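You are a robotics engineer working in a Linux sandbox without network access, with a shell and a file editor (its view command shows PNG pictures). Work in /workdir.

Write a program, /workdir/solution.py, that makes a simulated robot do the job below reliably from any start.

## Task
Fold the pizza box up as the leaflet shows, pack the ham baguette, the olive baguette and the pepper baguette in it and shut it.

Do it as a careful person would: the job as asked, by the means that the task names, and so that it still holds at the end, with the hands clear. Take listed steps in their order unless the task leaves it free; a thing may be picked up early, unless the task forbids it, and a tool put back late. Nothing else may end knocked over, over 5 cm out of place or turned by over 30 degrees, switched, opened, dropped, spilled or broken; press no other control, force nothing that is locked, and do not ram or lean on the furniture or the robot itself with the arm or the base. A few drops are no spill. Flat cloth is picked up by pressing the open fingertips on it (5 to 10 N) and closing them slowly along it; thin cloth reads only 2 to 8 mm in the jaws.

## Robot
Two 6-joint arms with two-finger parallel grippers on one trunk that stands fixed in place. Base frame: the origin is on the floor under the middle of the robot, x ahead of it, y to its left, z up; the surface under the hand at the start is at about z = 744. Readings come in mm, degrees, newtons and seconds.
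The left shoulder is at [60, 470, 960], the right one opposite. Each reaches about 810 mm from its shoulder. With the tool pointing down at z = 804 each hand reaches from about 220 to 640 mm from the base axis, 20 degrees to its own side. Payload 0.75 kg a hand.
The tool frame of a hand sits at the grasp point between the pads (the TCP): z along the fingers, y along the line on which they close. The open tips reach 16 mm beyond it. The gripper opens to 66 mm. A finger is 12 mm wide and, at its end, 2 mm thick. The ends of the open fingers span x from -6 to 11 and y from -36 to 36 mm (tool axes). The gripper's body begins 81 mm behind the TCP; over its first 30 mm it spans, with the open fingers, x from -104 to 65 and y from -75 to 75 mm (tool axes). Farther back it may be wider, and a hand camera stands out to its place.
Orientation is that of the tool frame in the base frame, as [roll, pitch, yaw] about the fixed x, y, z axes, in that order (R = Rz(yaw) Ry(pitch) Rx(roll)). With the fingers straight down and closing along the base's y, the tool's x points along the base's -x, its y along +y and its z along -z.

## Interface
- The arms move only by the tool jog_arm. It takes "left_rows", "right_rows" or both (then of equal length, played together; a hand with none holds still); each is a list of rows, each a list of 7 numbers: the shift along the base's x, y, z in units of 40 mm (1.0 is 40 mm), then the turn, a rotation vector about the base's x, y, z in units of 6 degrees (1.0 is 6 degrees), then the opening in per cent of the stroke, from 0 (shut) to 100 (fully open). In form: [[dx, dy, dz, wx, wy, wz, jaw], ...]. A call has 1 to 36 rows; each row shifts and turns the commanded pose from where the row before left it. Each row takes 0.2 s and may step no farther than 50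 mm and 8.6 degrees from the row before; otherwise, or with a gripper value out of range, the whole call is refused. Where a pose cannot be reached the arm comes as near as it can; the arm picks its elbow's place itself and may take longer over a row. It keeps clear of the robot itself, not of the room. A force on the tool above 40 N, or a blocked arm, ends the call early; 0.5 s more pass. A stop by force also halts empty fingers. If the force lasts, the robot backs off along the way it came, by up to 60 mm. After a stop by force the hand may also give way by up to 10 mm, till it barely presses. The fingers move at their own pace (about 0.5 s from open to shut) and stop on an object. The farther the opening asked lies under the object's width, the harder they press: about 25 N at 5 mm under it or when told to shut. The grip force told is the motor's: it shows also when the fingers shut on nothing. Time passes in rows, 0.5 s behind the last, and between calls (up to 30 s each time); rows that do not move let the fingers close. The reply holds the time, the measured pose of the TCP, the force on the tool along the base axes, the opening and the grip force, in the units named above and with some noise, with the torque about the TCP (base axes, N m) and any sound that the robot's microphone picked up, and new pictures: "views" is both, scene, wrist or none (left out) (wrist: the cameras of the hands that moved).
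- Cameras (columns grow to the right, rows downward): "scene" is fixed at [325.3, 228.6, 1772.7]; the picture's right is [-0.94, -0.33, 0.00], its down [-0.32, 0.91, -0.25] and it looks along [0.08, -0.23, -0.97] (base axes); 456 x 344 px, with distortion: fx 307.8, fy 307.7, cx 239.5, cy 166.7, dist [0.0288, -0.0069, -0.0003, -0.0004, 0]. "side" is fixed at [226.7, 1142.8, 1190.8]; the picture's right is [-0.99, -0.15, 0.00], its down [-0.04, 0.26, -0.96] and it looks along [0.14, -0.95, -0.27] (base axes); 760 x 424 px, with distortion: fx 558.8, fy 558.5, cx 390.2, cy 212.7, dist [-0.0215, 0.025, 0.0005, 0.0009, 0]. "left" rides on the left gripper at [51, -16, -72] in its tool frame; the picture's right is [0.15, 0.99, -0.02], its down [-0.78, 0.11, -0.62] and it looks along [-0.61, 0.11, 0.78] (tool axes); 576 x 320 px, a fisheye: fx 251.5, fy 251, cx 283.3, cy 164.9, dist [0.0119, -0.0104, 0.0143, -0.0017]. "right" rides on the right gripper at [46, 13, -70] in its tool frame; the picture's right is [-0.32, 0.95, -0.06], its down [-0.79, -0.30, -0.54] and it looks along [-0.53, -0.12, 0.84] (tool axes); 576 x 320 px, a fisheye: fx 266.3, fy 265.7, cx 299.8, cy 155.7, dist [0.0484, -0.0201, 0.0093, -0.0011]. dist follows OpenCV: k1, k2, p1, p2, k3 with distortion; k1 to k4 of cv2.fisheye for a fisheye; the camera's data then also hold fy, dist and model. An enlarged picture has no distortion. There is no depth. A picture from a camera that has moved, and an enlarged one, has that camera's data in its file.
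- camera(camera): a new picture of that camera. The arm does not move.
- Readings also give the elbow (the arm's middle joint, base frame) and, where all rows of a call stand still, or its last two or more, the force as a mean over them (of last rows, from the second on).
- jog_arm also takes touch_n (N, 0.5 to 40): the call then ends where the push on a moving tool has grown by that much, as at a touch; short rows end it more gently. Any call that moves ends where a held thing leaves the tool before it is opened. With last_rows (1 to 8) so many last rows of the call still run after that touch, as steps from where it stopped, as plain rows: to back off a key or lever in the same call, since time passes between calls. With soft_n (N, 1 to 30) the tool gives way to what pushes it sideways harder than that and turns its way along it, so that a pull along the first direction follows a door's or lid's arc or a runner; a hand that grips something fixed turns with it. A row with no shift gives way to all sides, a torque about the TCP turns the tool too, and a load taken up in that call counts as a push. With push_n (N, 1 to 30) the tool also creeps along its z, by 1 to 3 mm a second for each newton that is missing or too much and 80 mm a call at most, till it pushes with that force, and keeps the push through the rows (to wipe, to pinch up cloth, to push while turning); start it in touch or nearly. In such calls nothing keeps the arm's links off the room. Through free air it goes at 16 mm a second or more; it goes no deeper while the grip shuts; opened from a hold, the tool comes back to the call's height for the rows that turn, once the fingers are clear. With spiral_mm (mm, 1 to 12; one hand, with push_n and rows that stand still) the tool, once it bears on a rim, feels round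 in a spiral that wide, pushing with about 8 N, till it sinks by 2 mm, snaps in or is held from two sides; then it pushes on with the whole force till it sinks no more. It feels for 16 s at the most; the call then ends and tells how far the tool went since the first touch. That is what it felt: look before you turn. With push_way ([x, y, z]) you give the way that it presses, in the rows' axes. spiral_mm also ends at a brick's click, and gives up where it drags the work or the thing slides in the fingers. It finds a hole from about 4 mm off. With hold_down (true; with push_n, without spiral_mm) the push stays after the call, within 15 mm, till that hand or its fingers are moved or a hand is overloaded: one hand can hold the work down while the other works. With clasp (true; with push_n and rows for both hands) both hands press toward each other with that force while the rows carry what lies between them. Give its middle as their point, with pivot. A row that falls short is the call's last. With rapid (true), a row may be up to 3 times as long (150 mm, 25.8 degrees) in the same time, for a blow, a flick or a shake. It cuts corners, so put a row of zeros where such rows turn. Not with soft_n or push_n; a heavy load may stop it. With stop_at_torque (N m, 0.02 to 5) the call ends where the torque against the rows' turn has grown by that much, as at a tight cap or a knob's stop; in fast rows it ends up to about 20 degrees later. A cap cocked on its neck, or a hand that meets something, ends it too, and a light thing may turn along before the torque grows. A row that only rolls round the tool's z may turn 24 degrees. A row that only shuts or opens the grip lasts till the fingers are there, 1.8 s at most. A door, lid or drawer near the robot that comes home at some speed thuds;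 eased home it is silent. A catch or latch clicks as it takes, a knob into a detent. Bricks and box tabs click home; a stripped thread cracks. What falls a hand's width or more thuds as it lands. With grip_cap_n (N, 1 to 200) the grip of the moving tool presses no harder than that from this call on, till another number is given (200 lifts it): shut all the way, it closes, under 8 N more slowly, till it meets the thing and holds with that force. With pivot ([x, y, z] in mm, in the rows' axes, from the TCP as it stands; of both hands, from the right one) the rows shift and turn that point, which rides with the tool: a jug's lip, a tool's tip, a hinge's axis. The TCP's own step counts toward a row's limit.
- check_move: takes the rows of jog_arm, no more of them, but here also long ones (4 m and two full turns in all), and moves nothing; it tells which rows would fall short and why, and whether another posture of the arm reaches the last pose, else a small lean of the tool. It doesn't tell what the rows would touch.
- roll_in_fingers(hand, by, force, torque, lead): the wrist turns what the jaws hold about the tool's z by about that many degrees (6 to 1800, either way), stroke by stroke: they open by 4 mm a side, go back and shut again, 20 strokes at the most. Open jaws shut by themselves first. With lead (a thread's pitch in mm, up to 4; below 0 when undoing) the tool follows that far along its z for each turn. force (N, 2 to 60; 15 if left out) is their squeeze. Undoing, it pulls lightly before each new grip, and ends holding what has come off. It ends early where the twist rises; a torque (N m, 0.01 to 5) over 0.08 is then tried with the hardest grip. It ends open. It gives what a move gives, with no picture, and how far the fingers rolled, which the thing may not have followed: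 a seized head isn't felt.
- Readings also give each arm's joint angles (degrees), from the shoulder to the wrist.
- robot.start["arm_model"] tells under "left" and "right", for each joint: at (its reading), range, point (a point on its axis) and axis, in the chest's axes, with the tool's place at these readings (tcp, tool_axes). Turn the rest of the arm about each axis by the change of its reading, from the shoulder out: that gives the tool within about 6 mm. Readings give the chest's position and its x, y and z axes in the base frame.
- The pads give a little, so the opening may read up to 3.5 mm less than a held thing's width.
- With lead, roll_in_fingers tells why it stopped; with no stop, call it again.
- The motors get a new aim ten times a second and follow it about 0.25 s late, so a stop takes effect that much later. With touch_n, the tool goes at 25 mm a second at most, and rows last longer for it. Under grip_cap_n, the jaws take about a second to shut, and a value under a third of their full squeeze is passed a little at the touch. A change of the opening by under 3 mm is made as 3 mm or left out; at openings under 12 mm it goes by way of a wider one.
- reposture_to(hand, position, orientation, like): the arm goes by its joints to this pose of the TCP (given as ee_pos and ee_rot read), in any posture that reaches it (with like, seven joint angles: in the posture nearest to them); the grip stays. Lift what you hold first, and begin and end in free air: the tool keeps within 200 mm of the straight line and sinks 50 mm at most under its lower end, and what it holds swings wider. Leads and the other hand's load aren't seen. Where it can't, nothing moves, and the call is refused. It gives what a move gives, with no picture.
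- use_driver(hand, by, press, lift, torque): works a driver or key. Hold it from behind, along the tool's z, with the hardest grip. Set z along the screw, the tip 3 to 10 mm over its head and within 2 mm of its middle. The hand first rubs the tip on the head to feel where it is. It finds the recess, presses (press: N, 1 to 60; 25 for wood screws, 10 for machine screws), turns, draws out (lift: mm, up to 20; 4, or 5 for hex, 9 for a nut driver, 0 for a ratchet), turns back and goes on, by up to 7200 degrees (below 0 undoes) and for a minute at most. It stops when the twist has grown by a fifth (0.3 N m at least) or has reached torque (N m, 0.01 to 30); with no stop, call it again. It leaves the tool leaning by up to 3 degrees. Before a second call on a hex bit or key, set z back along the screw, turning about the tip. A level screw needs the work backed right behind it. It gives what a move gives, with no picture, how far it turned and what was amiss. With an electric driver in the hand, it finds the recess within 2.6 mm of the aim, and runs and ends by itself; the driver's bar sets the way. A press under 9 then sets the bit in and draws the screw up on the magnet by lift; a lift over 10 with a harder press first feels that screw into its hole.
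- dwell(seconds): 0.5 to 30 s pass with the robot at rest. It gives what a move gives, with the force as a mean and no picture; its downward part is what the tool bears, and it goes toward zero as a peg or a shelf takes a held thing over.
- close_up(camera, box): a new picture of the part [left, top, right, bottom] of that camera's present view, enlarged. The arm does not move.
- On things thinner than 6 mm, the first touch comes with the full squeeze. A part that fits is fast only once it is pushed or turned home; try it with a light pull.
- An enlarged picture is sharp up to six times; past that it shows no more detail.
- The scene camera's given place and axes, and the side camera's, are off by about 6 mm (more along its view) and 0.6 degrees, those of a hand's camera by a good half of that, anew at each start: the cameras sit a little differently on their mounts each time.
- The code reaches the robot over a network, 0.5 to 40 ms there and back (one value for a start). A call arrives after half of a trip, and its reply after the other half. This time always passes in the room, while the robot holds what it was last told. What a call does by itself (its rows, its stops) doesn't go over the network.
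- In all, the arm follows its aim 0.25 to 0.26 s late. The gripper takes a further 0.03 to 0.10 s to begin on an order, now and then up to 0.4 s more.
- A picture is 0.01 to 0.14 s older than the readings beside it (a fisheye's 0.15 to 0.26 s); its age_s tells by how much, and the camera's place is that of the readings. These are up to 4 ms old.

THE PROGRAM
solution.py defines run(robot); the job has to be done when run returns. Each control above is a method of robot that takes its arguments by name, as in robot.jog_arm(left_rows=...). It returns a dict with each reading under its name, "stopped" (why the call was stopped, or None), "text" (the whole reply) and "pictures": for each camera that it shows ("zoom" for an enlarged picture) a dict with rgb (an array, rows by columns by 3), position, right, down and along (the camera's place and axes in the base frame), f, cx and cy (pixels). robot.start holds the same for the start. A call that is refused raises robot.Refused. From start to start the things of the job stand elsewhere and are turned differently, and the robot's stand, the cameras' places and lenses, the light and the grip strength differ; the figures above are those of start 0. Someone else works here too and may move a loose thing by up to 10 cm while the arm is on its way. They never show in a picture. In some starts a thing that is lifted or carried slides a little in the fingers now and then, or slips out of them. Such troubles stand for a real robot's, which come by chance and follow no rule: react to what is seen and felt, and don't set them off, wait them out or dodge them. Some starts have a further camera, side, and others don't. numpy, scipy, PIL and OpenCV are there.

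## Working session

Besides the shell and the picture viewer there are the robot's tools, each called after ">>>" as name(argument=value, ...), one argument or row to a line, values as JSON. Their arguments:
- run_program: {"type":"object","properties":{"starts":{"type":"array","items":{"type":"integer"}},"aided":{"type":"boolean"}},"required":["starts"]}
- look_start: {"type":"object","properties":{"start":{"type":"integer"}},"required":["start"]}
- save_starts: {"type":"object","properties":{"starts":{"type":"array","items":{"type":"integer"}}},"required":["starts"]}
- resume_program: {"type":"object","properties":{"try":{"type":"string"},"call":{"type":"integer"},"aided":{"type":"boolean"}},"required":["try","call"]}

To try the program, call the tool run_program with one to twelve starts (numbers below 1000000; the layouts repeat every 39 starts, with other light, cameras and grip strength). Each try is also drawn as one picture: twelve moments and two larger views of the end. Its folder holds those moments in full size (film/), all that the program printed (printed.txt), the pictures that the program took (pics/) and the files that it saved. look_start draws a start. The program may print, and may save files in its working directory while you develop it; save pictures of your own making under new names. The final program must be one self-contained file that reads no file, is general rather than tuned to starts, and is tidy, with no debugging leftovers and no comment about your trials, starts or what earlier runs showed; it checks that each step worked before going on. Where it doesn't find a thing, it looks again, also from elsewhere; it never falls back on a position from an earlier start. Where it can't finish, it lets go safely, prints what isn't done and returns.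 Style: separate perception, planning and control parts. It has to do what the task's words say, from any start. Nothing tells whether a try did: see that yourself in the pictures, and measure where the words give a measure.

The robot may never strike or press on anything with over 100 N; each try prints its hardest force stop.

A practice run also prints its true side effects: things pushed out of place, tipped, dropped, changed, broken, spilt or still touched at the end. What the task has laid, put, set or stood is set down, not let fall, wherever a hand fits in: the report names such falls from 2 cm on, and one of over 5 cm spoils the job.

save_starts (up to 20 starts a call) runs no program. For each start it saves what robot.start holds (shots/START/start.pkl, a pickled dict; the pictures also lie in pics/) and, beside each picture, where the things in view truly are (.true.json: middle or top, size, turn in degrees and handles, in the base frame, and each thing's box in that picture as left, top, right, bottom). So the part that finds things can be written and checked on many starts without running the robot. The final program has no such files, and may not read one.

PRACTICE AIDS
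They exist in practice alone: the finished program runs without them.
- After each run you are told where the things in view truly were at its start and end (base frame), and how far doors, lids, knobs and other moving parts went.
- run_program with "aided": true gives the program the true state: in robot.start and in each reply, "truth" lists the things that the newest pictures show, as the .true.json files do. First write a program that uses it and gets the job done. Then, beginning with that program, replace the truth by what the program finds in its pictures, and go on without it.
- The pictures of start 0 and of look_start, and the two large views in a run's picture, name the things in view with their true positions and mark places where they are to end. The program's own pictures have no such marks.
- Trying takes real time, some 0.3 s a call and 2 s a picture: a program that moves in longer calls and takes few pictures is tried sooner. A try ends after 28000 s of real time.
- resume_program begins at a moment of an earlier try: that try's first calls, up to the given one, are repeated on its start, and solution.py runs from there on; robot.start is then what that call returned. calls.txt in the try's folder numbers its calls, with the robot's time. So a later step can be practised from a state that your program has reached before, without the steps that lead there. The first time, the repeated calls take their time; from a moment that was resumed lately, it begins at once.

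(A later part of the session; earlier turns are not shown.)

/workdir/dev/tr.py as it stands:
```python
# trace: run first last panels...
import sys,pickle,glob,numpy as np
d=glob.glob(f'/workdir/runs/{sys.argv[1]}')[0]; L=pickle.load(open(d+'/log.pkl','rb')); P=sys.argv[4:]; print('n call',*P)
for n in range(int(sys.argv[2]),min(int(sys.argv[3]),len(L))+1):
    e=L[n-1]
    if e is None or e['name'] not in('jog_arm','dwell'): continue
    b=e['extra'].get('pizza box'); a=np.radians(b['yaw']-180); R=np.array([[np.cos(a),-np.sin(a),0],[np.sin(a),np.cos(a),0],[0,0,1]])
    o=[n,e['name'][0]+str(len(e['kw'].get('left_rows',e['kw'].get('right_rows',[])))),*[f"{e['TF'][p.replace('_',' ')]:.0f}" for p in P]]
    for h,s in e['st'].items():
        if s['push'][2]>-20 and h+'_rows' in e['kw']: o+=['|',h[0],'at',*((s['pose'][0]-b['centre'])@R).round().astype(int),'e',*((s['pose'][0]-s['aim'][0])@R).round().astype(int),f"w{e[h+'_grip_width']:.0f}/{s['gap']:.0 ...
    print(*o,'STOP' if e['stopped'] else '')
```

```bash
cd /workdir && cat src/d_stroke.py
```

```text
# ======================================================================================
# Planning: strokes, each in many variants, in the frame of the box
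# ======================================================================================

ROLL = 21.0
FRONT = ("front", "rim", "inner", "far front ear", "near front ear")
LID = ("back", "lid", "flap")


@dataclass
class Key:
    """A pose of the hand, the folds expected there, the push to give, and mm a row on the way to it."""
    tip: np.ndarray
    rot: np.ndarray
    gap: float
    folds: dict = field(default_factory=dict)
    push: np.ndarray = field(default_factory=lambda: np.zeros(3))
    step: float = 8.0
    mark: str = ""


@dataclass
class Stroke:
    """Keys to go through, the panels that the fingers may touch, and the hardest push with its place."""
    keys: list
    touches: tuple
    cost: float = 0.0
    load: tuple = (np.zeros(3), np.zeros(3))

    def poses(self):
        return tuple(np.array([getattr(key, name) for key in self.keys]) for name in ("tip", "rot", "gap"))


def both_ways_round(strokes):
    return strokes + [replace(s, keys=[replace(key, rot=key.rot @ rz(180)) for key in s.keys]) for s in strokes]


def presses(panel, xs, ys, heading):
    """Open fingertips on a flat panel, the hand leaning back from about `heading`."""
    rots = [rz(h) @ DOWN for h in range(0, 180, 45)]
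    rots += [lean(heading + h, tilt) @ rz(heading + h) @ DOWN for h in (-45, -15, 15, 45) for tilt in (15, 28, 42)]
    return both_ways_round([Stroke([Key(vec(x, y, CARD), rot, STROKE, mark="table")], (panel,), max(y - 80, 0) / 40)
                            for x, y, rot in product(xs, ys, rots)])


def hold_strokes(box, heading):
    """A press on the base, or on the front strip while that lies flat."""
    strip = [96, 135] if box.folds["front"] < 5 and box.standing() else []
    return presses("base", (-50, -25, 0, 25, 50), (-66, -33, 0, 33, 66, *strip), heading)


def wall_grips(box, height=30):
    """Jaws astride a standing wall, ready to shut on it and hold it upright."""
    strokes = []
    for wall, along, roll in product(box.standing(), (-60, -30, 0, 30, 60), (-45, -30, -15, 0, 15, 30, 45)):
        middle, axes = box.crease(wall)
        key = Key(middle + axes @ vec(-3.5 * (wall == "front"), along, height), axes @ lean(90, roll) @ rz(-90) @ DOWN,
                  36.0, mark="grip")
        strokes.append(Stroke([key], FRONT if wall == "front" else (wall, wall + " back ear"), abs(roll) / 90))
    return both_ways_round(strokes)


def side_holds(box, _):
    """A side wall held upright: its end keeps the front wall from falling inwards."""
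    return wall_grips(box.folded({"front": 0}), 16)


def light_holds(box, heading):
    """Any hold on the box while its lid lies flat."""
    return hold_strokes(box, heading) + presses("lid", (-45, 0, 45), (-190, -235, -280), heading) + wall_grips(box, 22)


class Hook:
    """The inner face of the outer finger at a panel's edge; places are taken from a crease on the table."""

    def __init__(self, box, panel, along, way):
        middle, self.axes = box.crease(panel)
        self.origin, self.panel, self.way = middle + along * self.axes[:, 1], panel, way

    def key(self, out, up, slope, roll, skew=0.0, gap=STROKE, push=(0, 0), **more):
        rot = self.axes @ rz(self.way * skew) @ lean(180, slope) @ lean(90, self.way * roll) @ rz(90) @ DOWN
        tip = self.origin + self.axes @ vec(out, 0, up) + rot @ vec(-6 * self.way, gap / 2, 0)
        return Key(tip, rot, gap, push=self.axes @ vec(-push[0], 0, push[1]), **more)

    def catch(self, length, slope, push):
        """One corner of the tip presses on the edge and lifts it as the hand rolls; the other slips under."""
        table, press = -CARD / 2, (push, -2)
        return [self.key(length + 7, 40, slope, 0, 12),
                self.key(length + 7, 7, slope, 0, 12),
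                self.key(length + 7, table, slope, 0, 12, push=(0, -5), step=3, mark="table"),
                self.key(length + 1.5, table, slope, 0, 12, push=(push, -3), step=2, mark="edge"),
                self.key(length + 1.0, table, slope, ROLL / 2, 12, push=press, step=2),
                self.key(length + 0.3, table, slope, ROLL, 12, push=press, step=2, mark="halt"),
                self.key(length - 1.8, table, slope, ROLL, 0, push=press, step=2, mark="halt")]

    def under_edge(self, length, angle, depth, slope, roll, **more):
        """The edge, `length` from the crease and raised by `angle`, lies `depth` up the finger."""
        face = min(slope + 5, 90 - angle)
        out = length * cos(angle) + CARD / 2 * sin(angle) - depth * sin(face)
        up = length * sin(angle) - CARD / 2 * cos(angle) - depth * cos(face)
        return self.key(out, up, slope, roll, folds={self.panel: angle}, **more)

    def load(self, length, newtons):
        return self.origin + length * self.axes[:, 0], -newtons * self.axes[:, 0]


def lifted(key, height, shift=0.0, **more):
    return replace(key, tip=key.tip + height * UP + shift, **{"push": np.zeros(3), "step": 12.0, "mark": "", **more})


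def side_strokes(box, side):
    """Catch a side wall and bend it well past upright, so that it springs back to standing; its ears splay."""
    strokes, rest = [], {side: 88, side + " front ear": -20, side + " back ear": -20}
    for along, way, slope in product((-75, -38, 0, 38, 75), (1, -1), (16, 12, 8)):
        hook = Hook(box, side, along, way)
        keys = hook.catch(48, slope, 18)
        for angle, depth, gap, push in ((12, 4, 66, (17, 4.5)), (22, 4, 66, (17, 4.5)), (36, 5, 66, (16, 1)),
                                        (52, 8, 66, (9, 0)), (75, 14, 50, (5, 0)), (100, 14, 26, (4, 0)),
                                        (120, 14, 26, (4, -2)), (137, 13, 26, (4, -5)), (150, 12, 26, (2, -14))):
            keys.append(hook.under_edge(48, angle, depth, slope, ROLL, gap=gap, push=push, step=2 + angle / 35))
        keys[-1].mark = "crease"
        keys += [hook.under_edge(48, angle, 12, slope, ROLL, gap=26) for angle in (120, 88)]
        keys.append(lifted(keys[-1], 40, 8 * hook.axes[:, 0], folds=rest))
        strokes.append(Stroke(keys, (side,), (16 - slope) / 16, hook.load(48, 18)))
    return both_ways_round(strokes)


def astride(normal, way, roll=0.0):
    """Tool axes for jaws that close along a panel's `normal` and point in its plane, `roll` off `way`."""
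    return np.c_[np.cross(normal, way), normal, way] @ ry(roll)


def poke(spot, normal, rot, gap, depth, **more):
    """The outer finger, over its last `depth`, lies against a panel's outer face; its tip is beside `spot`."""
    corners = np.minimum(finger_points(0, (0, depth)), vec(99, 0, 99)) @ rot.T
    return Key(spot + gap / 2 * rot[:, 1] - (CARD / 2 + (corners @ normal).max()) * normal, rot, gap, **more)


def ear_strokes(box, ear):
    """Turn an ear in with the jaws, so that its side stays upright, then sweep it well past square."""
    side, crease, way, _ = PANELS[ear]
    box = box.folded({side: min(box.folds[side], 85)})
    down = -np.sign(crease[0]) * box.frame(side)[0][:, 0]
    strokes = []
    for roll, last in product((-30, -15, 0, 15, 30), (60, 80, 100)):
        def face(angle):
            state = box.folded({ear: angle})
            return state.place(ear, crease + 32 * way), state.frame(ear)[0][:, 2]

        keys = [Key(face(angle)[0], astride(face(angle)[1], down, roll), 0.0, {ear: angle})
                for angle in np.linspace(box.folds[ear], last, 6)]
        rot, first = keys[-1].rot, replace(keys[0], gap=48.0)
        keys += [poke(*face(angle), rot, 10 + 32 * sin(angle - last), 22, folds={ear: angle}, step=5)
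                 for angle in np.linspace(last, 147 if "front" in ear else 155, 5)]
        keys[-1].mark = "crease"
        keys += [replace(keys[-3], gap=40.0), Key(face(85)[0], rot, 40.0, {ear: 85})]
        keys = [lifted(first, 45), first, *keys, lifted(keys[-1], 45)]
        strokes.append(Stroke(keys, (ear,), (roll / 45) ** 2, (face(90)[0], 2.5 * face(90)[1])))
    return both_ways_round(strokes)


def front_strokes(box, _):
    """Catch the far edge of the front wall's strip and raise it."""
    strokes = []
    for along, way, slope in product((-15, 15), (1, -1), (20, 14, 8)):
        hook = Hook(box, "front", along, way)
        keys = hook.catch(100, slope, 13)
        for length, angle, depth, push in ((99.5, 10, 4, (10, 1.5)), (98, 25, 6, (8, 2)), (98, 45, 13, (4, 2)),
                                           (99, 68, 17, (2, 0)), (100, 92, 17, (2, 0)), (100, 72, 14, (0, 0)),
                                           (101, 50, 10, (0, 0)), (108, 45, 0, (0, 0))):
            keys.append(hook.under_edge(length, angle, depth, slope, ROLL, push=push, step=3 + angle / 15))
        keys.append(lifted(keys[-1], 30, folds={"front": 38, "rim": 6, "inner": 6}))
        strokes.append(Stroke(keys, FRONT, (20 - slope) / 20, hook.load(100, 13)))
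    return both_ways_round(strokes)


def roll_strokes(box, _):
    """Roll rim and inner wall over the ears with one finger, the other behind the wall; squeeze the tabs home.

    Where both are creased already, the finger behind just shoves the wall upright.
    """
    rest = vec(*(box.folds[name] for name in FRONT[:3]))
    upright = np.maximum(rest, (90, 20, 8))
    strokes = []
    for along, slope, roll in product((-15, 15), (36, 28, 20), (-24, -12, 0, 12, 24)):
        def axes(tilt):
            return astride(vec(0, -cos(tilt), sin(tilt)), vec(0, -sin(tilt), -cos(tilt)), roll)

        def on_inner(angles, lever, room, force, tilt=slope, **more):
            folds, rot = dict(zip(FRONT, angles)), axes(tilt)
            state = box.folded(folds)
            spot, normal = state.place("inner", PANELS["inner"][1] + vec(along, lever, 0)), state.frame("inner")[0][:, 2]
            corners = np.maximum(finger_points(0, (0, 18)), vec(-99, 0, -99)) @ rot.T
            tip = spot - (CARD / 2 + (corners @ normal).max()) * normal
            gap = min((PANELS["front"][1][1] + CARD / 2 + room - tip[1]) / cos(tilt), STROKE)
            if tilt:
                gap = np.clip((tip[2] - 16) / sin(tilt), 0, gap)
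            return Key(tip - gap / 2 * rot[:, 1], rot, gap, folds, force * normal, 5, **more)

        def behind(front, room, force):
            tip = box.folded({"front": front}).crease("rim")[0] + vec(along, CARD / 2 + room, -13)
            return Key(tip + STROKE / 2 * axes(slope)[:, 1], axes(slope), STROKE, {"front": front}, vec(0, -force, 0), 5)

        first = on_inner(rest, 28, 200, 0)
        keys = [lifted(first, 45, vec(0, 27, 0)), lifted(first, -7, vec(0, 27, 0)), lifted(first, -4, step=5),
                on_inner((rest + upright) / 2, 26, 200, 2), on_inner(upright, 21, 200, 6, mark="bend"),
                on_inner((90, 38, 10), 18, 24, 8, mark="bend"), on_inner((90, 54, 10), 14, 14, 10, mark="bend"),
                on_inner((87, 72, 10), 11, 9, 12, mark="halt"), on_inner((86, 84, 7), 11, 7, 15, mark="halt"),
                on_inner((85, 88, 6), 11, 3.5, 16, mark="crease")]
        if rest[1:].sum() > 80:
            keys = [lifted(behind(rest[0], 10, 0), 60), behind(rest[0], 10, 0), behind(90, 0, 7)]
        for front, inner, lever, part, force in ((87, 8, 27, 0.8, 7), (88, 30, 27, 0.6, 8), (89, 50, 27, 0.35, 5),
                                                 (90, 66, 28, 0, 3)):
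            keys.append(on_inner((front, 90, inner), lever, (90 - front) / 2, force, part * slope, mark="halt"))
        shut = replace(on_inner((90, 90, 90), 39, 0, 0, 0), gap=0.0, push=-3 * UP, mark="tabs")
        keys += [replace(on_inner((90, 90, 66), 43, 0, 0, 0), push=-3 * UP, mark="halt"), shut,
                 lifted(shut, 0, gap=30.0, step=5), lifted(shut, 100, gap=30.0)]
        strokes.append(Stroke(keys, FRONT, (roll / 36) ** 2 + (slope < 25) / 2, (vec(along, 96, 0), vec(0, -8, 0))))
    return both_ways_round(strokes)


def on_panel(box, panel, spot, way, folds, roll=0.0, gap=0.0, **more):
    """Jaws astride a panel with their tips at `spot`, pointing in `way` (both in the flat cut's axes)."""
    rot, shift = box.folded(folds).frame(panel)
    return Key(rot @ spot + shift, astride(rot[:, 2], rot @ way, roll), gap, folds, **more)


def on_flap(box, along, back, lid, flap, pull=0.0, roll=0.0, **more):
    key = on_panel(box, "flap", PANELS["flap"][1] + vec(along, -12, 0), vec(0, 1, 0),
                   {"back": back, "lid": lid, "flap": flap}, roll, **more)
    return replace(key, push=-pull * key.rot[:, 2])


def back_strokes(box, _):
    """Catch the lid's flap, grip it, and pull back wall and lid upright."""
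    strokes = []
    for along, way, slope in product((-35, 0, 35), (1, -1), (20, 12)):
        hook = Hook(box, "back", along, way)
        keys = hook.catch(269, slope, 11)
        for length, angle, depth, tilt, roll, push in ((269, 3, 4, 34, ROLL, 6), (268, 10, 12, 50, 12, 2),
                                                       (267, 22, 27, 60, 0, 0)):
            keys.append(hook.under_edge(length, angle, depth, tilt, roll, push=(push, 0), step=3 + angle / 3, mark="halt"))
        keys.append(on_flap(box, along, 14, 12, 3, step=5, mark="grip"))
        keys += [on_flap(box, along, back, lid, 0, pull, step=20, mark="halt")
                 for back, lid, pull in ((36, 6, 6), (54, 3, 7), (72, 2, 8), (91, 6, 8))]
        keys[-1].mark = "set"
        keys += [on_flap(box, along, back, lid, 0, step=24) for back, lid in ((72, 5), (53, 1))]
        keys.append(replace(keys[-1], gap=STROKE, step=8))
        keys.append(lifted(keys[-1], 0, -50 * keys[-1].rot[:, 2]))
        strokes.append(Stroke(keys, LID, (20 - slope) / 20, hook.load(269, 11)))
    return both_ways_round(strokes)


def wing_strokes(box, wing):
    """Grip a wing from the flap's end and turn it in."""
    _, crease, way, _ = PANELS[wing]
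    strokes = []
    for start, most in product((0, 15), (134, 124)):
        keys = [on_panel(box, wing, crease + 27 * way + vec(0, -48, 0), vec(0, 1, 0), {wing: angle},
                         way[0] * np.interp(angle, (20, 110), (start, 26)))
                for angle in (*np.linspace(box.folds[wing], most, 7), 100, 0.58 * most)]
        keys[-3].mark = "set"
        first, last = replace(keys[0], gap=50.0), replace(keys[-1], gap=30.0)
        keys = [lifted(first, 0, -65 * first.rot[:, 2]), first, *keys, last, lifted(last, 0, -65 * last.rot[:, 2])]
        strokes.append(Stroke(keys, (wing, *LID), (134 - most) / 10 + (15 - start) / 30))
    return both_ways_round(strokes)


def pinch_strokes(box, wing):
    """One finger bears behind the lid and raises it a little; the other's pad takes a wing over by its edge."""
    strokes, rest = [], box.folds[wing]
    for roll, most in product((-5, 10, 25, 40), (38, 30)):
        lead = max(finger_size(depth)[0] * cos(roll) - depth * sin(roll) for depth in (0, 18))

        def behind(reach, skew=most, gap=STROKE, angle=rest, room=0.0, push=0.0, **more):
            folds = {"back": box.folds["back"] + 11 * (not room), "lid": box.folds["lid"] + 4 * (not room), wing: angle}
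            middle, axes = box.folded(folds).crease(wing)
            out, inside, crease = axes[:, 0], axes[:, 2], box.folded(folds).frame("lid")[0][:, 1]
            normal, across = cos(skew) * inside + sin(skew) * out, cos(skew) * out - sin(skew) * inside
            tip = middle - 51 * crease + reach * out - (CARD / 2 + room) * inside + lead * across + gap / 2 * normal
            return Key(tip, astride(normal, cos(roll) * crease - sin(roll) * across), gap, folds, -push * out, **more)

        def on_edge(angle, skew, slack, **more):
            span = (40 * sin(angle) + 10 * sin(skew) + CARD / 2) / cos(skew)
            return behind(40 * cos(angle) - 10 * cos(skew) - span * sin(skew), skew, min(span + slack, STROKE), angle, **more)

        first = behind(-12, room=14)
        way_in = [lifted(first, 0, -90 * first.rot[:, 2]), first, behind(-12)]
        keys = [on_edge(rest, most, STROKE), *[on_edge(rest, most, -3)] * 3, on_edge(100, 0.85 * most, -3, push=3, step=5),
                on_edge(125, 0.5 * most, -2, push=4, step=5, mark="halt"), on_edge(146, 0.2 * most, -1, push=3, step=5),
                on_edge(160, 4, 0, push=2, step=4, mark="set"), behind(-48, 8, angle=95, step=4)]
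        strokes.append(Stroke([*way_in, *keys, *way_in[::-1]], (wing, *LID), (38 - most) / 25 + (roll < 0),
                              (keys[5].tip, keys[5].push)))
    return both_ways_round(strokes)


def flap_strokes(box, _):
    """Grip the flap and turn it in, but no farther than square: its spring is what holds the lid shut."""
    back, lid, flap = (box.folds[name] for name in ("back", "lid", "flap"))
    strokes = []
    for along, roll in product((-30, 0, 30), (-20, 0, 20)):
        keys = [on_flap(box, along, back, lid, angle, roll=roll, step=12) for angle in (*np.linspace(flap, 92, 7), 70, 50)]
        keys[-3].mark = "set"
        first, last = replace(keys[0], gap=50.0), replace(keys[-1], gap=40.0)
        keys = [lifted(first, 0, -55 * first.rot[:, 2]), first, *keys, last, lifted(last, 0, -55 * last.rot[:, 2])]
        strokes.append(Stroke(keys, LID[::-1], abs(roll) / 40))
    return both_ways_round(strokes)


def swing_strokes(box):
    """Swing the lid over with two fingertips till the wings are inside; later, back the box from behind."""
    back, lid = box.folds["back"], box.folds["lid"]
    strokes = []
    for along, first, last in product((-20, 0, 20), (14, 24), (40, 46, 52)):
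        def on_lid(back, lid, lever, part, room=0.0, **more):
            folds, slope = {"back": back, "lid": lid}, first + part * (last - first)
            rot, shift = box.folded(folds).frame("lid")
            tip = shift + rot @ (PANELS["lid"][1] + vec(along, -lever, -CARD / 2 - room - 6 * abs(cos(back + lid - slope))))
            return Key(tip, lean(90, 90 - slope) @ rz(90) @ DOWN, STROKE, folds, step=10, **more)

        under = on_lid(back, lid, 158, 0, 20)
        stop = Key(vec(along, -98.1 - 6 * sin(last), 36), on_lid(90, 70, 90, 1).rot, STROKE, {"back": 90, "lid": 72})
        keys = [lifted(under, 0, -50 * under.rot[:, 2]), under, on_lid(62, lid + 6, 152, 0.3, mark="halt"),
                on_lid(88, 14 + lid / 2, 142, 0.7, mark="halt"), on_lid(90, 32, 130, 1, mark="halt"), on_lid(90, 42, 100, 1, mark="halt"),
                on_lid(90, 53, 82, 1, mark="halt"), on_lid(90, 64, 74, 1, push=-2 * UP, mark="over"),
                on_lid(90, 68, 62, 1, 20), lifted(stop, 45, vec(0, -12, 0)), lifted(stop, 0, vec(0, -12, 0)),
                replace(stop, step=3, mark="over"), lifted(stop, 0, vec(0, -12, 0)), lifted(stop, 60, vec(0, -40, 0))]
        strokes.append(Stroke(keys, LID, abs(along) / 40 + (first > 20) / 2))
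    forks = Stroke([key for s in tuck_strokes(box) for key in s.keys[:2]], ()).poses()
    return [replace(s, cost=s.cost + penalty(hands_apart(Stroke(s.keys[7:], ()).poses(), forks).min() - 8, 20))
            for s in both_ways_round(strokes)]


def stop_strokes():
    """Fingertips before the front wall, so that the box cannot slide away; the hand leans clear of the flap."""
    strokes = []
    for along, (tilt, twist, gap) in product((-20, 0, 20), ((32, 90, STROKE), (45, 90, STROKE), (45, 0, 0), (55, 0, 0))):
        stop = Key(vec(along, 101 + 3 * sin(twist), 33), lean(-90, tilt) @ rz(twist) @ DOWN, gap, step=3, mark="over")
        aside = lifted(stop, 55, vec(0, 35, 0))
        strokes.append(Stroke([aside, lifted(stop, 2, vec(0, 10, 0)), stop, lifted(stop, 20, vec(0, 25, 0)), aside],
                              FRONT, abs(along) / 40 + cos(twist)))
    return both_ways_round(strokes)


def tuck_strokes(box):
    """Fork the lid's front corner, tuck the flap in and press the lid home."""
    rest = box.folds["flap"]
    strokes = []
    for along, roll, back in product((-25, 0, 25), (-20, 0, 20), (37, 28)):
        def fork(lid, flap, lever, push=(0, 0), **more):
            folds = {"back": 90, "lid": lid, "flap": flap}
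            top, front = (box.folded(folds).place(panel, PANELS["flap"][1] + vec(along, y, -CARD / 2))
                          for panel, y in (("lid", back), ("flap", -lever)))
            across = unit(front - top)
            way = rx(-90) @ across
            return Key((top + front) / 2 - 6 * abs(sin(roll)) * way, astride(across, way, roll),
                       np.linalg.norm(front - top), folds, -vec(0, *push), 3, **more)

        held, home = fork(68, rest, 28, mark="over"), fork(90, 8, 26, (0, 6), mark="set")
        keys = [lifted(held, 40), held, fork(69, (rest + 95) / 2, 28, (3, 0), mark="halt"), fork(71, 90, 27, (5, 0), mark="halt"),
                fork(75, 97, 25, (6, 0), mark="halt"), fork(81, 98, 20, (6, 2), mark="halt"), fork(82, 70, 23, mark="halt"), fork(83, 12, 26), home,
                lifted(home, 8, step=2, mark="halt"), lifted(home, 60)]
        strokes.append(Stroke(keys, (*LID, *FRONT), abs(along) / 40 + abs(roll) / 20))
    return both_ways_round(strokes)


def loaf_grips(centre, yaw, pitch, gap):
    """Jaws astride a baguette, leaning by `pitch` along it: the grip itself, and the way out of it."""
    strokes = []
    for roll, way in product((0, -8, 8, -16, 16), (0, 180)):
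        key = Key(vec(*centre[:2], 7 + abs(roll) / 8), rz(yaw + way) @ rx(roll) @ ry(pitch) @ DOWN, gap, step=5)
        strokes.append(Stroke([key, lifted(key, 0, -55 * key.rot[:, 2])], ("base",), (roll / 18) ** 2 + (pitch / 36) ** 2))
    return strokes


def carry_strokes(pick, put, righting):
    """Look at a baguette, take it, and carry it level just clear of the walls, turning either way.

    The hand rights itself by `righting` as it lays the baguette down, which then turns between the pads.
    """
    (grip, above), down = pick.keys, put.keys[0]
    first, last = lifted(grip, 61), lifted(down, 61, rot=down.rot @ ry(righting))
    look = lifted(grip, 0, grip.rot @ vec(50, 0, -80), gap=STROKE)
    swing = wrap(atan2(*last.rot[1::-1, 1]) - atan2(*first.rot[1::-1, 1]))
    strokes = []
    for angle in (swing, swing - np.copysign(360, swing)):
        rest = turn_of(rz(-angle) @ last.rot @ first.rot.T)
        way = [replace(last, tip=first.tip + t * (last.tip - first.tip), rot=rz(t * angle) @ turn(t * rest) @ first.rot,
                       step=22) for t in np.linspace(0, 1, 9)[1:]]
        strokes.append(Stroke([look, above, grip, first, *way, *put.keys], ("base",), pick.cost + put.cost + abs(angle) / 200))
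    return strokes
```

```bash
cd /workdir && cat src/f_ctl.py
```

```text
# ======================================================================================
# Control
# ======================================================================================


class Trouble(Exception):
    """A step cannot be carried out."""


class NoWay(Trouble):
    """The hands cannot get to where they are wanted, and have not moved."""


class NotSeen(Trouble):
    """The pictures do not show the box as it is thought to be."""


class Servo:
    """Makes up for the soft joints: their give under load, and their friction.

    It learns the offset between the robot's commanded pose and the one tracked here (6 numbers)
    and how much the friction of the shoulder and the elbow differs from the usual (2 numbers).
    """

    GIVE = vec(0.25, 0.2, 0.12, 0.4, 0.2, 2.0)
    FRICTION = vec(0.17, 0.48, 0.4, 0.2, 0.25, 0.2)
    LOAD_FRICTION = vec(0, 0.09, 0, 0, 0, 0)
    SCATTER = vec(0.16, 0.22, 0.3, 0.33, 0.26, 0.4)

    def __init__(self, chain):
        self.chain = chain
        self.mean = np.zeros(8)
        self.cov = np.diag(vec(2.5, 2.5, 6, 1.2, 1.2, 0.6, 0.08, 0.08) ** 2)

    def band(self, q):
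        extra = vec(0, *self.mean[6:], 0, 0, 0)
        return self.FRICTION + self.LOAD_FRICTION * np.abs(self.chain.gravity(q)) + extra

    def command(self, q, sense, push):
        """The pose to command so that joints moving in `sense` rest at `q` and press with `push`."""
        torque = self.chain.gravity(q) - np.degrees(self.chain.jacobian(q)[:3].T @ push) / 1000
        tcp, rot = self.chain.pose(q - self.GIVE * torque + self.band(q) * sense)
        return tcp - self.mean[:3], rot @ turn(-self.mean[3:6])

    def learn(self, wanted, reached, sense, travel):
        """Update from the end of a move through free air."""
        use = travel > self.band(reached) + 0.3
        if not use.any() or abs(reached[4]) < 12 or reached[2] < 25:
            return
        inverse = np.linalg.inv(self.chain.jacobian(reached))
        inverse[:, 3:] = inverse[:, 3:] @ self.chain.pose(reached)[1]
        h = np.c_[inverse, -np.diag(sense)[:, 1:3]][use]
        gain = self.cov @ h.T @ np.linalg.inv(h @ self.cov @ h.T + np.diag(self.SCATTER[use] ** 2))
        self.mean = self.mean + gain @ (reached - wanted)[use]
        self.cov = self.cov - gain @ h @ self.cov + np.diag(vec(0.1, 0.1, 0.15, 0.02, 0.02, 0.02, 0, 0) ** 2)


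class Arm:
    """One arm. Poses are true ones, of the point midway between the fingertips."""

    def __init__(self, name, start):
        self.name = name
        model = start["arm_model"][name]
        self.chain = Chain(vec(*start["chest position"]) + vec(*model["point"][1]))
        self.signs = np.where([1, 0, 0, 1, 0, 1], np.sign(model["axis"][0][2]), 1)
        self.servo = Servo(self.chain)
        self.zero_error = np.zeros(6)
        self.read(start)
        self.gap, self.at_work = self.width, False
        self.restart()

    def read(self, reply):
        rot = Rotation.from_euler("xyz", reply[self.name + "_ee_rot"], degrees=True).as_matrix()
        self.read_pose = vec(*reply[self.name + "_ee_pos"]), rot
        coarse = vec(*reply[self.name + "_joint angles"])[[0, 1, 3, 4, 5, 6]] * self.signs
        fine = self.chain.joints(*self.read_pose)
        self.q_read = fine if np.abs(fine - coarse).max() < 3 else coarse
        self.width = reply[self.name + "_grip_width"]
        self.force = vec(*reply[self.name + "_contact_force"])

    def restart(self):
        """Take up the commanded pose afresh from where the arm rests."""
        self.sense, self.travel, self.push = np.zeros(6), np.zeros(6), np.zeros(3)
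        self.q_aim = self.q_read.copy()
        self.sent = self.servo.command(self.q_read, self.sense, self.push)
        self.servo.cov = self.servo.cov + np.diag(vec(2, 2, 3.5, 0.5, 0.5, 0.4, 0, 0) ** 2)

    @property
    def q(self):
        return self.q_read + self.zero_error

    @property
    def pose(self):
        return self.chain.tip_pose(self.q)

    @property
    def aim(self):
        return Key(*self.chain.tip_pose(self.q_aim + self.zero_error), self.gap, push=self.push)

    def line(self, keys):
        """Rows of (joints, gap, push) on straight lines through keys."""
        last, q, path = self.aim, self.q_aim + self.zero_error, []
        for key in keys:
            swing = turn_of(key.rot @ last.rot.T)
            n = int(max(np.linalg.norm(key.tip - last.tip) / key.step, np.linalg.norm(swing) / min(key.step, 6.5),
                        abs(key.gap - last.gap) / (3 * key.step)) + 0.8) or 1
            for t in np.arange(1, n + 1) / n:
                before, q = q, self.chain.solve(last.tip + t * (key.tip - last.tip), turn(t * swing) @ last.rot)
                jump = np.abs(q - before).max()
                if not jump < 50:
                    raise Trouble(f"the {self.name} hand cannot reach {np.round(key.tip)}")
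                path += [(part, last.gap + t * (key.gap - last.gap), last.push + t * (key.push - last.push))
                         for part in np.linspace(before, q, int(jump / 12) + 2)[1:]]
            last = key
        return path

    def rows_to(self, q, gap, push):
        """The rows that take the joints to `q`, with sag and friction made up for."""
        q = q - self.zero_error
        change = q - self.q_aim
        sense = np.where(np.abs(change) > 0.01, np.sign(change), self.sense)
        self.travel = np.where(sense == self.sense, self.travel, 0) + np.abs(change)
        tcp, rot = self.servo.command(q, sense, push)
        shift, swing = tcp - self.sent[0], turn_of(rot @ self.sent[1].T)
        self.sense, self.q_aim, self.sent, self.gap, self.push = sense, q, (tcp, rot), gap, push
        n = int(max(np.linalg.norm(shift) / 49, np.linalg.norm(swing) / 8.5)) + 1
        return [[*(shift / 40 / n).tolist(), *(swing / 6 / n).tolist(), self.jaw]] * n

    @property
    def jaw(self):
        return float(np.clip(100 * self.gap / STROKE, 0, 100))


class Rig:
    """The robot's two arms."""

    def __init__(self, robot):
        self.robot = robot
        self.arms = {name: Arm(name, robot.start) for name in HANDS}
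        self.chains = {name: arm.chain for name, arm in self.arms.items()}
        self.clicks = 0

    def call(self, control, **arguments):
        reply = getattr(self.robot, control)(**arguments)
        if "left_ee_pos" in reply:
            for arm in self.arms.values():
                arm.read(reply)
        self.clicks += sum(line.count("click") for line in reply["text"].splitlines() if line.startswith("heard"))
        return reply

    def play(self, paths, free=False, carrying=False, **options):
        """Run paths ({arm: [(joints, gap, push), ...]}) together."""
        length = max(len(path) for path in paths.values())
        done = stops = 0
        while done < length:
            rows, steps = {arm: [] for arm in paths}, []
            while done < length and len(steps) <= 32:
                for arm, path in paths.items():
                    rows[arm] += arm.rows_to(*path[min(done, len(path) - 1)])
                steps += [done] * (max(len(r) for r in rows.values()) - len(steps))
                for arm in paths:
                    rows[arm] += [[0.0] * 6 + [arm.jaw]] * (len(steps) - len(rows[arm]))
                done += 1
            reply = self.call("jog_arm", **{arm.name + "_rows": r for arm, r in rows.items()}, **options)
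            stopped = reply["stopped"] or "out of reach" in reply["text"] and "a pose is out of reach"
            if stopped:
                for arm in paths:
                    arm.restart()
                stops += 1
                if carrying or stops > 12 or "held thing" not in stopped:
                    raise Trouble(stopped)
                done = steps[max(int(re.search(r"row (\d+)|$", stopped)[1] or 0) - 1, 0)]
        for arm in paths:
            if free:
                arm.servo.learn(arm.q_aim, arm.q_read, arm.sense, arm.travel)
            arm.travel = np.zeros(6)

    def follow(self, arm, keys, holder=None, **options):
        """Go through keys; a holder braces against the level part of their push."""
        paths, arm.at_work = {arm: arm.line(keys)}, True
        if holder:
            q, down = holder.q_aim + holder.zero_error, holder.push[2]
            paths[holder] = [(q, holder.gap, vec(*-push[:2], down)) for _, _, push in paths[arm]]
        self.play(paths, **options)

    def reach(self, arm, most=24.0):
        """Bear harder in the way of the present push till the hand has got to its aim."""
        q, key = arm.q_aim + arm.zero_error, arm.aim
        way, force = unit(key.push), np.linalg.norm(key.push)
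        while force <= most and way @ (key.tip - arm.pose[0]) > 0.7:
            arm.q_aim = arm.q_read.copy()
            self.play({arm: [(q, key.gap, way * (force - 2))]})
            force += min(0.8 + 0.6 * way @ (key.tip - arm.pose[0]), 4)

    def swing(self, outwards):
        """Swing both arms aside, high above the table."""
        routes = {arm: Route(arm.chain, [arm.q, parked(hand, outwards)], (STROKE, STROKE))
                  for hand, arm in self.arms.items()}
        self.play({arm: [(q, STROKE, np.zeros(3)) for q in route.joints] for arm, route in routes.items()}, free=True)

    def travel(self, room, box, goals):
        """Take hands through the air to their goals: a key, or joint angles."""
        starts = {hand: (arm.q_aim + arm.zero_error, arm.gap) for hand, arm in self.arms.items()}
        goals = {hand: (self.chains[hand].solve(goal.tip, goal.rot), goal.gap) if isinstance(goal, Key)
                 else (goal, STROKE) for hand, goal in goals.items()}
        if not all(np.isfinite(q).all() for q, _ in goals.values()):
            raise NoWay("a hand cannot reach where it is needed")
        cost, routes = plan_routes(self.chains, room, box, starts, goals)
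        if cost > 200:
            raise NoWay("there is no free way for the hands")
        self.play({self.arms[hand]: [(q, gap, np.zeros(3)) for q, gap in rows] for hand, rows in routes.items()},
                  free=True, grip_cap_n=200)
        for hand in goals:
            self.arms[hand].at_work = False

    def allows(self, ways):
        """Whether the robot would take its hands, one after the other, through keys ({arm: keys})."""
        rows = {arm: [] for arm in ways}
        for arm, keys in ways.items():
            joints = [arm.chain.solve(key.tip, key.rot) - arm.zero_error for key in keys]
            if not np.isfinite(joints).all():
                return False
            poses = [arm.sent, *(arm.servo.command(q, 0, key.push) for q, key in zip(joints, keys))]
            for (a, b), other in product(zip(poses, poses[1:]), ways):
                move = np.r_[(b[0] - a[0]) / 40, turn_of(b[1] @ a[1].T) / 6] * (other is arm)
                rows[other].append([*move.tolist(), other.jaw])
        reply = self.call("check_move", **{arm.name + "_rows": r for arm, r in rows.items()})
        return "every row is in reach" in reply["text"]

    def let_go(self, *arms):
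        """Stop pushing, open the jaws, and draw each hand back by the first way that is open to it."""
        paths, backs = {}, []
        for arm in arms:
            arm.q_aim = arm.q_read.copy()
            eased = lifted(arm.aim, 0)
            loose = replace(eased, gap=np.clip(max(arm.gap, arm.width + 10), 36, STROKE))
            paths[arm] = arm.line([eased, loose, loose, loose])
            backs.append([(arm, lifted(loose, 0, length * unit(rise * UP - loose.rot[:, 2]), step=15))
                          for length, rise in product((48, 24), (1, 9, 0))])
        if paths:
            self.play(paths)
        for arm, back in sum(zip(*backs), ()):
            with suppress(Trouble):
                if arm in paths and self.allows({arm: [back]}):
                    self.play({arm: arm.line([back])})
                    del paths[arm]

    def press(self, arm, key, newtons):
        """Set the hand down at a key, then bear straight down from where it rests."""
        self.follow(arm, [lifted(key, 8), replace(key, push=-6 * UP, step=4)])
        arm.q_aim, arm.sense = arm.q_read.copy(), vec(0, 1, 0, 0, 0, 0)
        self.play({arm: [(arm.q, arm.gap, -newtons * UP)]})
```

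```bash
cd /workdir && ./py dev/tr.py 062_start30 195 260 front rim inner near_front_ear far_front_ear near far 2>&1 | cut -c1-170 | head -70
```

```text
n call front rim inner near_front_ear far_front_ear near far
199 j5 0 -0 0 83 77 63 90 | r at -23 -39 9 e 2 1 7 w66/66 g0 p 0 0 -6 
200 j1 0 -0 0 83 77 63 90 
201 j8 0 -0 0 83 77 63 90 | l at -18 164 13 e -2 -2 3 w66/66 g0 p 0 0 -5 
202 j3 0 -0 0 83 77 63 90 | l at -17 162 13 e -1 3 0 w66/66 g1 p 0 -13 -3 
203 j12 2 0 0 83 77 63 90 | l at -16 162 17 e 0 0 1 w66/66 g1 p 0 -13 -2 
204 j6 2 0 0 83 77 63 90 | l at -10 161 17 e 0 1 1 w66/66 g1 p 0 -13 -2 
205 j33 51 3 3 83 82 63 83 | l at -10 119 87 e 0 0 1 w66/66 g0 p 0 0 0 
206 j7 38 1 1 83 78 63 83 | l at -11 139 122 e -1 -1 0 w66/66 g0 p 0 0 0 
207 j4 38 1 1 83 78 63 83 | r at -23 -38 9 e 0 0 0 w66/66 g0 p 0 0 0 
209 j3 38 1 1 83 78 63 83 | r at -20 -54 54 e 0 1 0 w66/66 g0 p 0 0 0 
210 d0 38 1 1 83 78 63 83 
214 j25 38 1 1 83 78 63 83 | l at -151 744 272 e -1 -1 -1 w66/66 g0 p 0 0 0 | r at 124 -351 274 e 1 -1 2 w66/66 g0 p 0 0 0 
218 j13 38 1 1 83 78 63 83 | l at -107 582 272 e -2 0 -1 w66/66 g0 p 0 0 0 | r at 94 -3 76 e 1 1 1 w36/36 g0 p 0 0 0 
219 d0 38 1 1 83 78 63 83 
222 j20 37 1 1 83 85 63 89 | r at 93 -3 29 e 1 0 0 w2/0 g33 p 0 0 0 
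223 j4 37 1 1 83 85 63 89 | r at 93 -3 30 e 1 1 0 w36/36 g0 p 0 0 0 
225 j3 37 1 1 83 85 63 89 | r at 93 -3 77 e 0 2 -1 w36/36 g0 p 0 0 0 
226 d0 37 1 1 83 85 63 89 
229 j29 37 1 1 83 85 63 89 | l at 15 220 68 e -1 -1 0 w48/48 g0 p 0 0 0 | r at 91 -64 59 e 0 0 -2 w36/36 g0 p 0 0 0 
230 d0 37 1 1 83 85 63 89 
235 j11 36 1 1 83 85 63 89 | r at 91 -64 15 e 1 0 -1 w2/0 g33 p 0 0 -12 
236 j33 91 15 11 96 94 63 90 | l at 13 115 62 e -1 2 -1 w65/66 g0 p 0 -5 -3 | r at 91 -64 15 e 1 0 -1 w2/0 g33 p 0 5 -12 
237 j1 91 16 11 97 101 63 90 | l at 13 115 62 e -1 2 -2 w65/66 g0 p 0 -4 -2 
238 j4 91 40 10 108 107 64 90 | l at 13 98 58 e -1 2 -3 w44/44 g0 p 0 -5 -6 | r at 91 -64 15 e 1 0 -1 w2/0 g33 p 0 5 -12 
239 j2 91 58 10 118 103 71 90 | l at 13 91 53 e -1 0 -1 w35/35 g0 p 0 -4 -9 | r at 91 -64 15 e 1 0 -1 w2/0 g32 p 0 4 -12 
240 j1 91 66 9 122 90 75 90 | l at 13 87 53 e -1 -3 3 w27/27 g1 p 0 -2 -12 | r at 91 -64 15 e 1 0 -1 w2/0 g33 p 0 2 -12 
241 j1 91 72 8 126 90 79 90 | l at 13 85 51 e -1 -4 4 w24/24 g1 p 0 -1 -15 | r at 91 -64 15 e 1 0 -1 w2/0 g34 p 0 1 -12 
242 j1 90 74 8 127 90 80 90 | l at 13 84 51 e 0 -4 4 w21/20 g3 p 0 0 -16 | r at 91 -64 15 e 1 0 -1 w2/0 g34 p 0 0 -12 
243 j1 90 76 7 128 90 81 90 | l at 13 84 51 e -1 -4 3 w21/20 g4 p 0 0 -14 
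244 j1 90 78 7 129 90 82 90 | l at 13 84 50 e -1 -3 3 w21/20 g5 p 0 0 -17 
245 j1 89 79 6 129 90 82 90 | l at 13 84 50 e -1 -3 3 w21/20 g3 p 0 0 -19 
246 j1 89 82 6 130 90 84 90 
247 d0 87 90 5 132 89 90 90 
248 j2 91 88 4 134 91 92 90 | l at 15 80 45 e 1 3 2 w36/36 g0 p 0 1 -7 | r at 91 -64 15 e 1 0 -1 w2/0 g33 p 0 -1 -12 
249 j2 91 88 5 134 90 92 90 | l at 15 78 47 e 1 0 13 w32/33 g0 p 0 4 -7 | r at 91 -65 15 e 1 0 -1 w2/0 g33 p 0 -4 -12 
250 j2 91 88 5 134 93 92 90 | l at 15 78 48 e 2 -3 21 w30/27 g10 p 0 4 -3 | r at 91 -64 15 e 1 -1 -1 w2/0 g33 p 0 -4 -12 
251 j4 90 85 5 124 90 88 90 | l at 15 79 49 e 0 -2 1 w40/40 g0 p 0 0 0 | r at 91 -64 13 e 0 -1 -2 w36/36 g0 p 0 0 0 
253 j3 52 51 1 83 87 76 90 | l at 16 97 95 e 2 -1 -1 w40/40 g0 p 0 0 0 
255 j4 52 50 1 83 87 76 90 | r at 92 -52 62 e 2 1 0 w36/36 g0 p 0 0 0 
256 j26 52 50 1 83 87 76 90 | l at 140 696 272 e -1 -1 -1 w66/66 g0 p 0 0 0 | r at 60 -427 270 e -2 2 -2 w64/66 g0 p 0 0 0 
260 d0 52 50 1 83 87 76 90 
```

```bash
cd /workdir && ./py dev/tr.py 062_start31 225 290 front rim inner near_front_ear far_front_ear near far 2>&1 | cut -c1-170 | head -70
```

```text
n call front rim inner near_front_ear far_front_ear near far
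229 j5 0 0 0 85 74 73 90 | r at -23 -61 1 e -1 0 3 w66/66 g0 p 0 0 -6 
230 j1 0 0 0 85 74 73 90 
231 j8 0 0 0 85 74 73 90 | l at -18 174 10 e -2 -2 3 w66/66 g0 p 0 0 -5 
232 j3 -0 0 0 85 74 73 90 | l at -17 171 10 e -1 0 0 w66/66 g0 p 0 -13 -3 
233 j12 2 0 0 85 74 73 90 | l at -16 171 13 e 0 0 1 w66/66 g0 p 0 -13 -2 
234 j6 2 0 0 85 74 73 90 | l at -10 169 13 e 1 1 1 w66/66 g0 p 0 -13 -2 
235 j33 52 3 3 85 81 73 82 | l at -8 125 83 e 3 -1 0 w66/66 g0 p 0 0 0 
236 j7 39 1 1 85 76 73 82 | l at -9 146 119 e 2 -1 1 w66/66 g0 p 0 0 0 
237 j4 39 1 1 85 76 73 82 | r at -24 -61 2 e 0 0 0 w66/66 g0 p 0 0 0 
239 j4 39 1 1 85 76 73 82 | r at -21 -78 44 e 0 -1 -2 w66/66 g0 p 0 0 0 
240 d0 39 1 1 85 76 73 82 
244 j21 39 1 1 85 76 73 82 | l at -101 774 270 e 3 -2 1 w66/66 g0 p 0 0 0 | r at 113 -332 269 e 1 0 0 w66/66 g0 p 0 0 0 
248 j13 39 1 1 85 76 73 82 | l at -68 608 269 e -1 -2 0 w66/66 g0 p 0 0 0 | r at -87 5 71 e 2 0 -2 w35/36 g0 p 0 0 0 
249 d0 39 1 1 85 76 73 82 
252 j17 37 1 1 86 75 90 82 | r at -92 5 27 e 1 0 0 w2/0 g30 p 0 0 0 
253 j4 37 1 1 85 75 86 82 | r at -91 5 27 e 0 0 0 w36/36 g0 p 0 0 0 
255 j3 37 1 1 85 75 86 82 | r at -91 6 76 e -1 1 0 w36/36 g0 p 0 0 0 
256 d0 37 1 1 85 75 86 82 
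259 j11 37 1 1 85 75 86 82 | l at -13 228 66 e 2 0 -1 w45/46 g0 p 0 0 0 | r at 94 -54 59 e 2 0 1 w36/36 g0 p 0 0 0 
260 d0 37 1 1 85 75 86 82 
265 j11 34 1 1 85 83 85 88 | r at 93 -53 13 e 0 1 -1 w2/0 g30 p 0 0 -12 
266 j31 91 12 8 91 90 85 89 | l at -10 127 56 e 2 3 -1 w65/66 g0 p 0 -5 -3 | r at 92 -55 13 e 0 1 -1 w2/0 g30 p 0 5 -12 
267 j1 91 11 8 91 90 85 89 | l at -10 128 56 e 1 4 -1 w66/66 g0 p 0 -4 -2 
268 j1 91 11 8 91 90 85 89 | l at -10 128 56 e 1 3 -1 w65/66 g0 p 0 -6 -3 
269 j1 91 12 8 91 90 85 89 | l at -10 127 57 e 0 2 -1 w65/66 g0 p 0 -8 -4 
270 j1 91 13 9 92 90 85 89 | l at -8 126 56 e 0 1 -1 w65/66 g0 p 0 -9 -5 
271 j3 91 16 8 95 96 84 89 | l at -5 119 54 e 4 9 -1 w44/46 g0 p 0 -5 -6 | r at 92 -55 12 e 1 0 -1 w2/0 g31 p 0 5 -12 
272 j1 91 16 8 98 100 84 89 | l at -5 119 54 e 4 9 -1 w44/46 g0 p 0 -4 -4 
273 j1 91 16 8 98 100 84 90 | l at -5 119 54 e 4 9 -1 w44/46 g0 p 0 -7 -7 
274 j1 91 16 8 99 103 84 90 | l at -5 119 54 e 4 8 -1 w44/46 g0 p 0 -9 -10 
275 j1 91 18 8 101 107 84 90 | l at -6 118 54 e 3 7 -2 w44/46 g0 p 0 -11 -13 
276 j1 91 19 8 101 107 84 90 | l at -6 118 54 e 0 4 -2 w44/46 g0 p -1 -13 -15 
277 j1 91 19 8 101 107 84 90 | l at -6 118 54 e 0 3 -2 w44/46 g0 p -1 -14 -16 
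278 j2 91 49 8 101 107 84 90 | l at -5 109 50 e 1 0 0 w36/36 g0 p 0 -4 -9 | r at 93 -54 12 e 1 -1 -1 w2/0 g30 p 0 4 -12 
279 j1 91 66 7 99 102 84 90 | l at -4 103 49 e 2 -4 2 w28/28 g1 p 0 -2 -12 | r at 93 -54 12 e 1 -1 -1 w2/0 g30 p 0 2 -12 
280 j1 91 76 7 99 96 87 90 | l at -5 102 48 e 2 -3 3 w26/26 g3 p 0 -1 -15 | r at 93 -54 12 e 1 -1 -1 w2/0 g30 p 0 1 -12 
281 j1 90 97 7 95 90 91 90 | l at -5 101 45 e 2 -3 0 w22/21 g4 p 0 0 -16 | r at 93 -54 12 e 1 -1 -1 w2/0 g30 p 0 0 -12 
282 d0 90 98 7 95 90 91 90 
283 j3 91 98 8 95 90 91 90 | l at -3 97 40 e 4 3 0 w38/38 g1 p 0 1 -7 | r at 93 -54 12 e 1 -1 -1 w2/0 g31 p 0 -1 -12 
284 j2 91 99 21 93 90 91 90 | l at -3 97 38 e 4 2 7 w35/35 g2 p 0 4 -7 | r at 93 -54 12 e 1 -1 -1 w2/0 g30 p 0 -4 -12 
285 j2 91 99 34 92 90 91 90 | l at -1 94 36 e 6 -3 11 w29/28 g2 p 0 4 -3 | r at 93 -54 12 e 1 -1 -1 w2/0 g29 p 0 -4 -12 
286 j2 90 99 44 92 90 91 90 | l at -1 92 36 e 6 -7 15 w23/22 g1 p 0 3 -1 | r at 93 -54 12 e 1 -1 -1 w2/0 g30 p 0 -3 -12 
287 j4 88 95 30 90 90 90 90 | l at 1 89 37 e 2 -2 1 w36/36 g0 p 0 0 0 | r at 92 -56 10 e 0 0 -2 w36/36 g0 p 0 0 0 
289 j3 52 58 19 85 87 86 90 | l at -3 97 85 e 1 -1 2 w36/36 g0 p 0 0 0 
```

```bash
cd /workdir && cat dev/tr.py; cat part; ./part 062_start31 236 300 150 | grep -v "^ *[0-9]* jog\|^#" | head -60
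```

```text
# trace: run first last panels...
import sys,pickle,glob,numpy as np
d=glob.glob(f'/workdir/runs/{sys.argv[1]}')[0]; L=pickle.load(open(d+'/log.pkl','rb')); P=sys.argv[4:]; print('n call',*P)
for n in range(int(sys.argv[2]),min(int(sys.argv[3]),len(L))+1):
    e=L[n-1]
    if e is None or e['name'] not in('jog_arm','dwell'): continue
    b=e['extra'].get('pizza box'); a=np.radians(b['yaw']-180); R=np.array([[np.cos(a),-np.sin(a),0],[np.sin(a),np.cos(a),0],[0,0,1]])
    o=[n,e['name'][0]+str(len(e['kw'].get('left_rows',e['kw'].get('right_rows',[])))),*[f"{e['TF'][p.replace('_',' ')]:.0f}" for p in P]]
    for h,s in e['st'].items():
        if s['push'][2]>-20 and h+'_rows' in e['kw']: o+=['|',h[0],'at',*((s['pose'][0]-b['centre'])@R).round().astype(int),'e',*((s['pose'][0]-s['aim'][0])@R).round().astype(int),f"w{e[h+'_grip_width']:.0f}/{s['gap']:.0f} g{e[h+'_gripper_force']:.0f} p",*(s['push']@R).round().astype(int)]
    print(*o,'STOP' if e['stopped'] else '')
#!/bin/bash
./show $1 | grep -v "stops so far[^,]*, the hardest at [0-9]* N'\]$" | awk -v a=$2 -v b=$3 '{n=($1=="#"||$1=="==")?$2:$1; if(n+0>0)c=n+0; if(c>=a&&c<=b)print}' | cut -c1-${4:-120}
243 s172/174 l72/77 r32/34 d 4 5 -3 0 rim:6/1 inner:6/1 far front ear:73/76
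 fold front: 38 (11) true 39 rim 2/1 inner 2/1
 fold far front ear: 78 (10) true 76
 fold near front ear: 93 (2) true 85
243 s211/217 l112/119 r34/35 d 3 5 -2 0 
== 243 locking the front wall
 plan front P=1 0.0s None
245 s244/251 d 4 5 -2 0 
247 room 4s 2,6,0 5,1,0 164 h3,5,-2 o4,5,-1 p4,4,-2
 plan front P=247 0.7s 5.1 [ 369. -165.] -38 left sc0.4 [-15. 222.] hold [ 91.5 -60. ] [0. 0.]
251 s239/244 r66/76 d 4 5 -2 0 
258 s191/195 r74/76 d 4 5 -2 0 
 plan front P=1 0.1s 2.7 [ 370. -164.] -38 left sc0.4 [-15. 221.] hold [ 91.5 -60. ] [0. 0.]
263 s179/185 l76/82 r38/40 d 3 5 -2 0 
281 crease t456 box=360,-172,-35 Rs=91 Ls=90 Rfe=95 Lfe=90 fw=90 wt=97 iw=7 | 2 -3 0 w22 g4 p16
Trouble in locking the front wall: the left hand is held up
293 s138/144 d 3 5 -2 0 front:90/52 rim:90/58 inner:66/19 far:84/90 far front ear:78/87
295 room 4s 2,6,0 5,2,0 164 h4,5,-2 o4,5,-1 p4,4,-2
299 s147/152 l0/0 r0/0 d 3 5 -2 0 front:90/52 rim:90/58 inner:66/19 far:85/90 far front ear:78/87
 fold front: 50 (10) true 52 rim 59/58 inner 59/19
 fold far front ear: 78 (0) true 87
 fold near front ear: 77 (0) true 85
299 s181/189 l0/0 r0/0 d 3 5 -2 0 inner:59/19 far:87/90 far front ear:78/87
 plan front P=1 0.1s 2.9 [ 355. -168.] -34 left sc0.4 [-15. 108.] hold [91.5 0. ] [0. 0.]
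```

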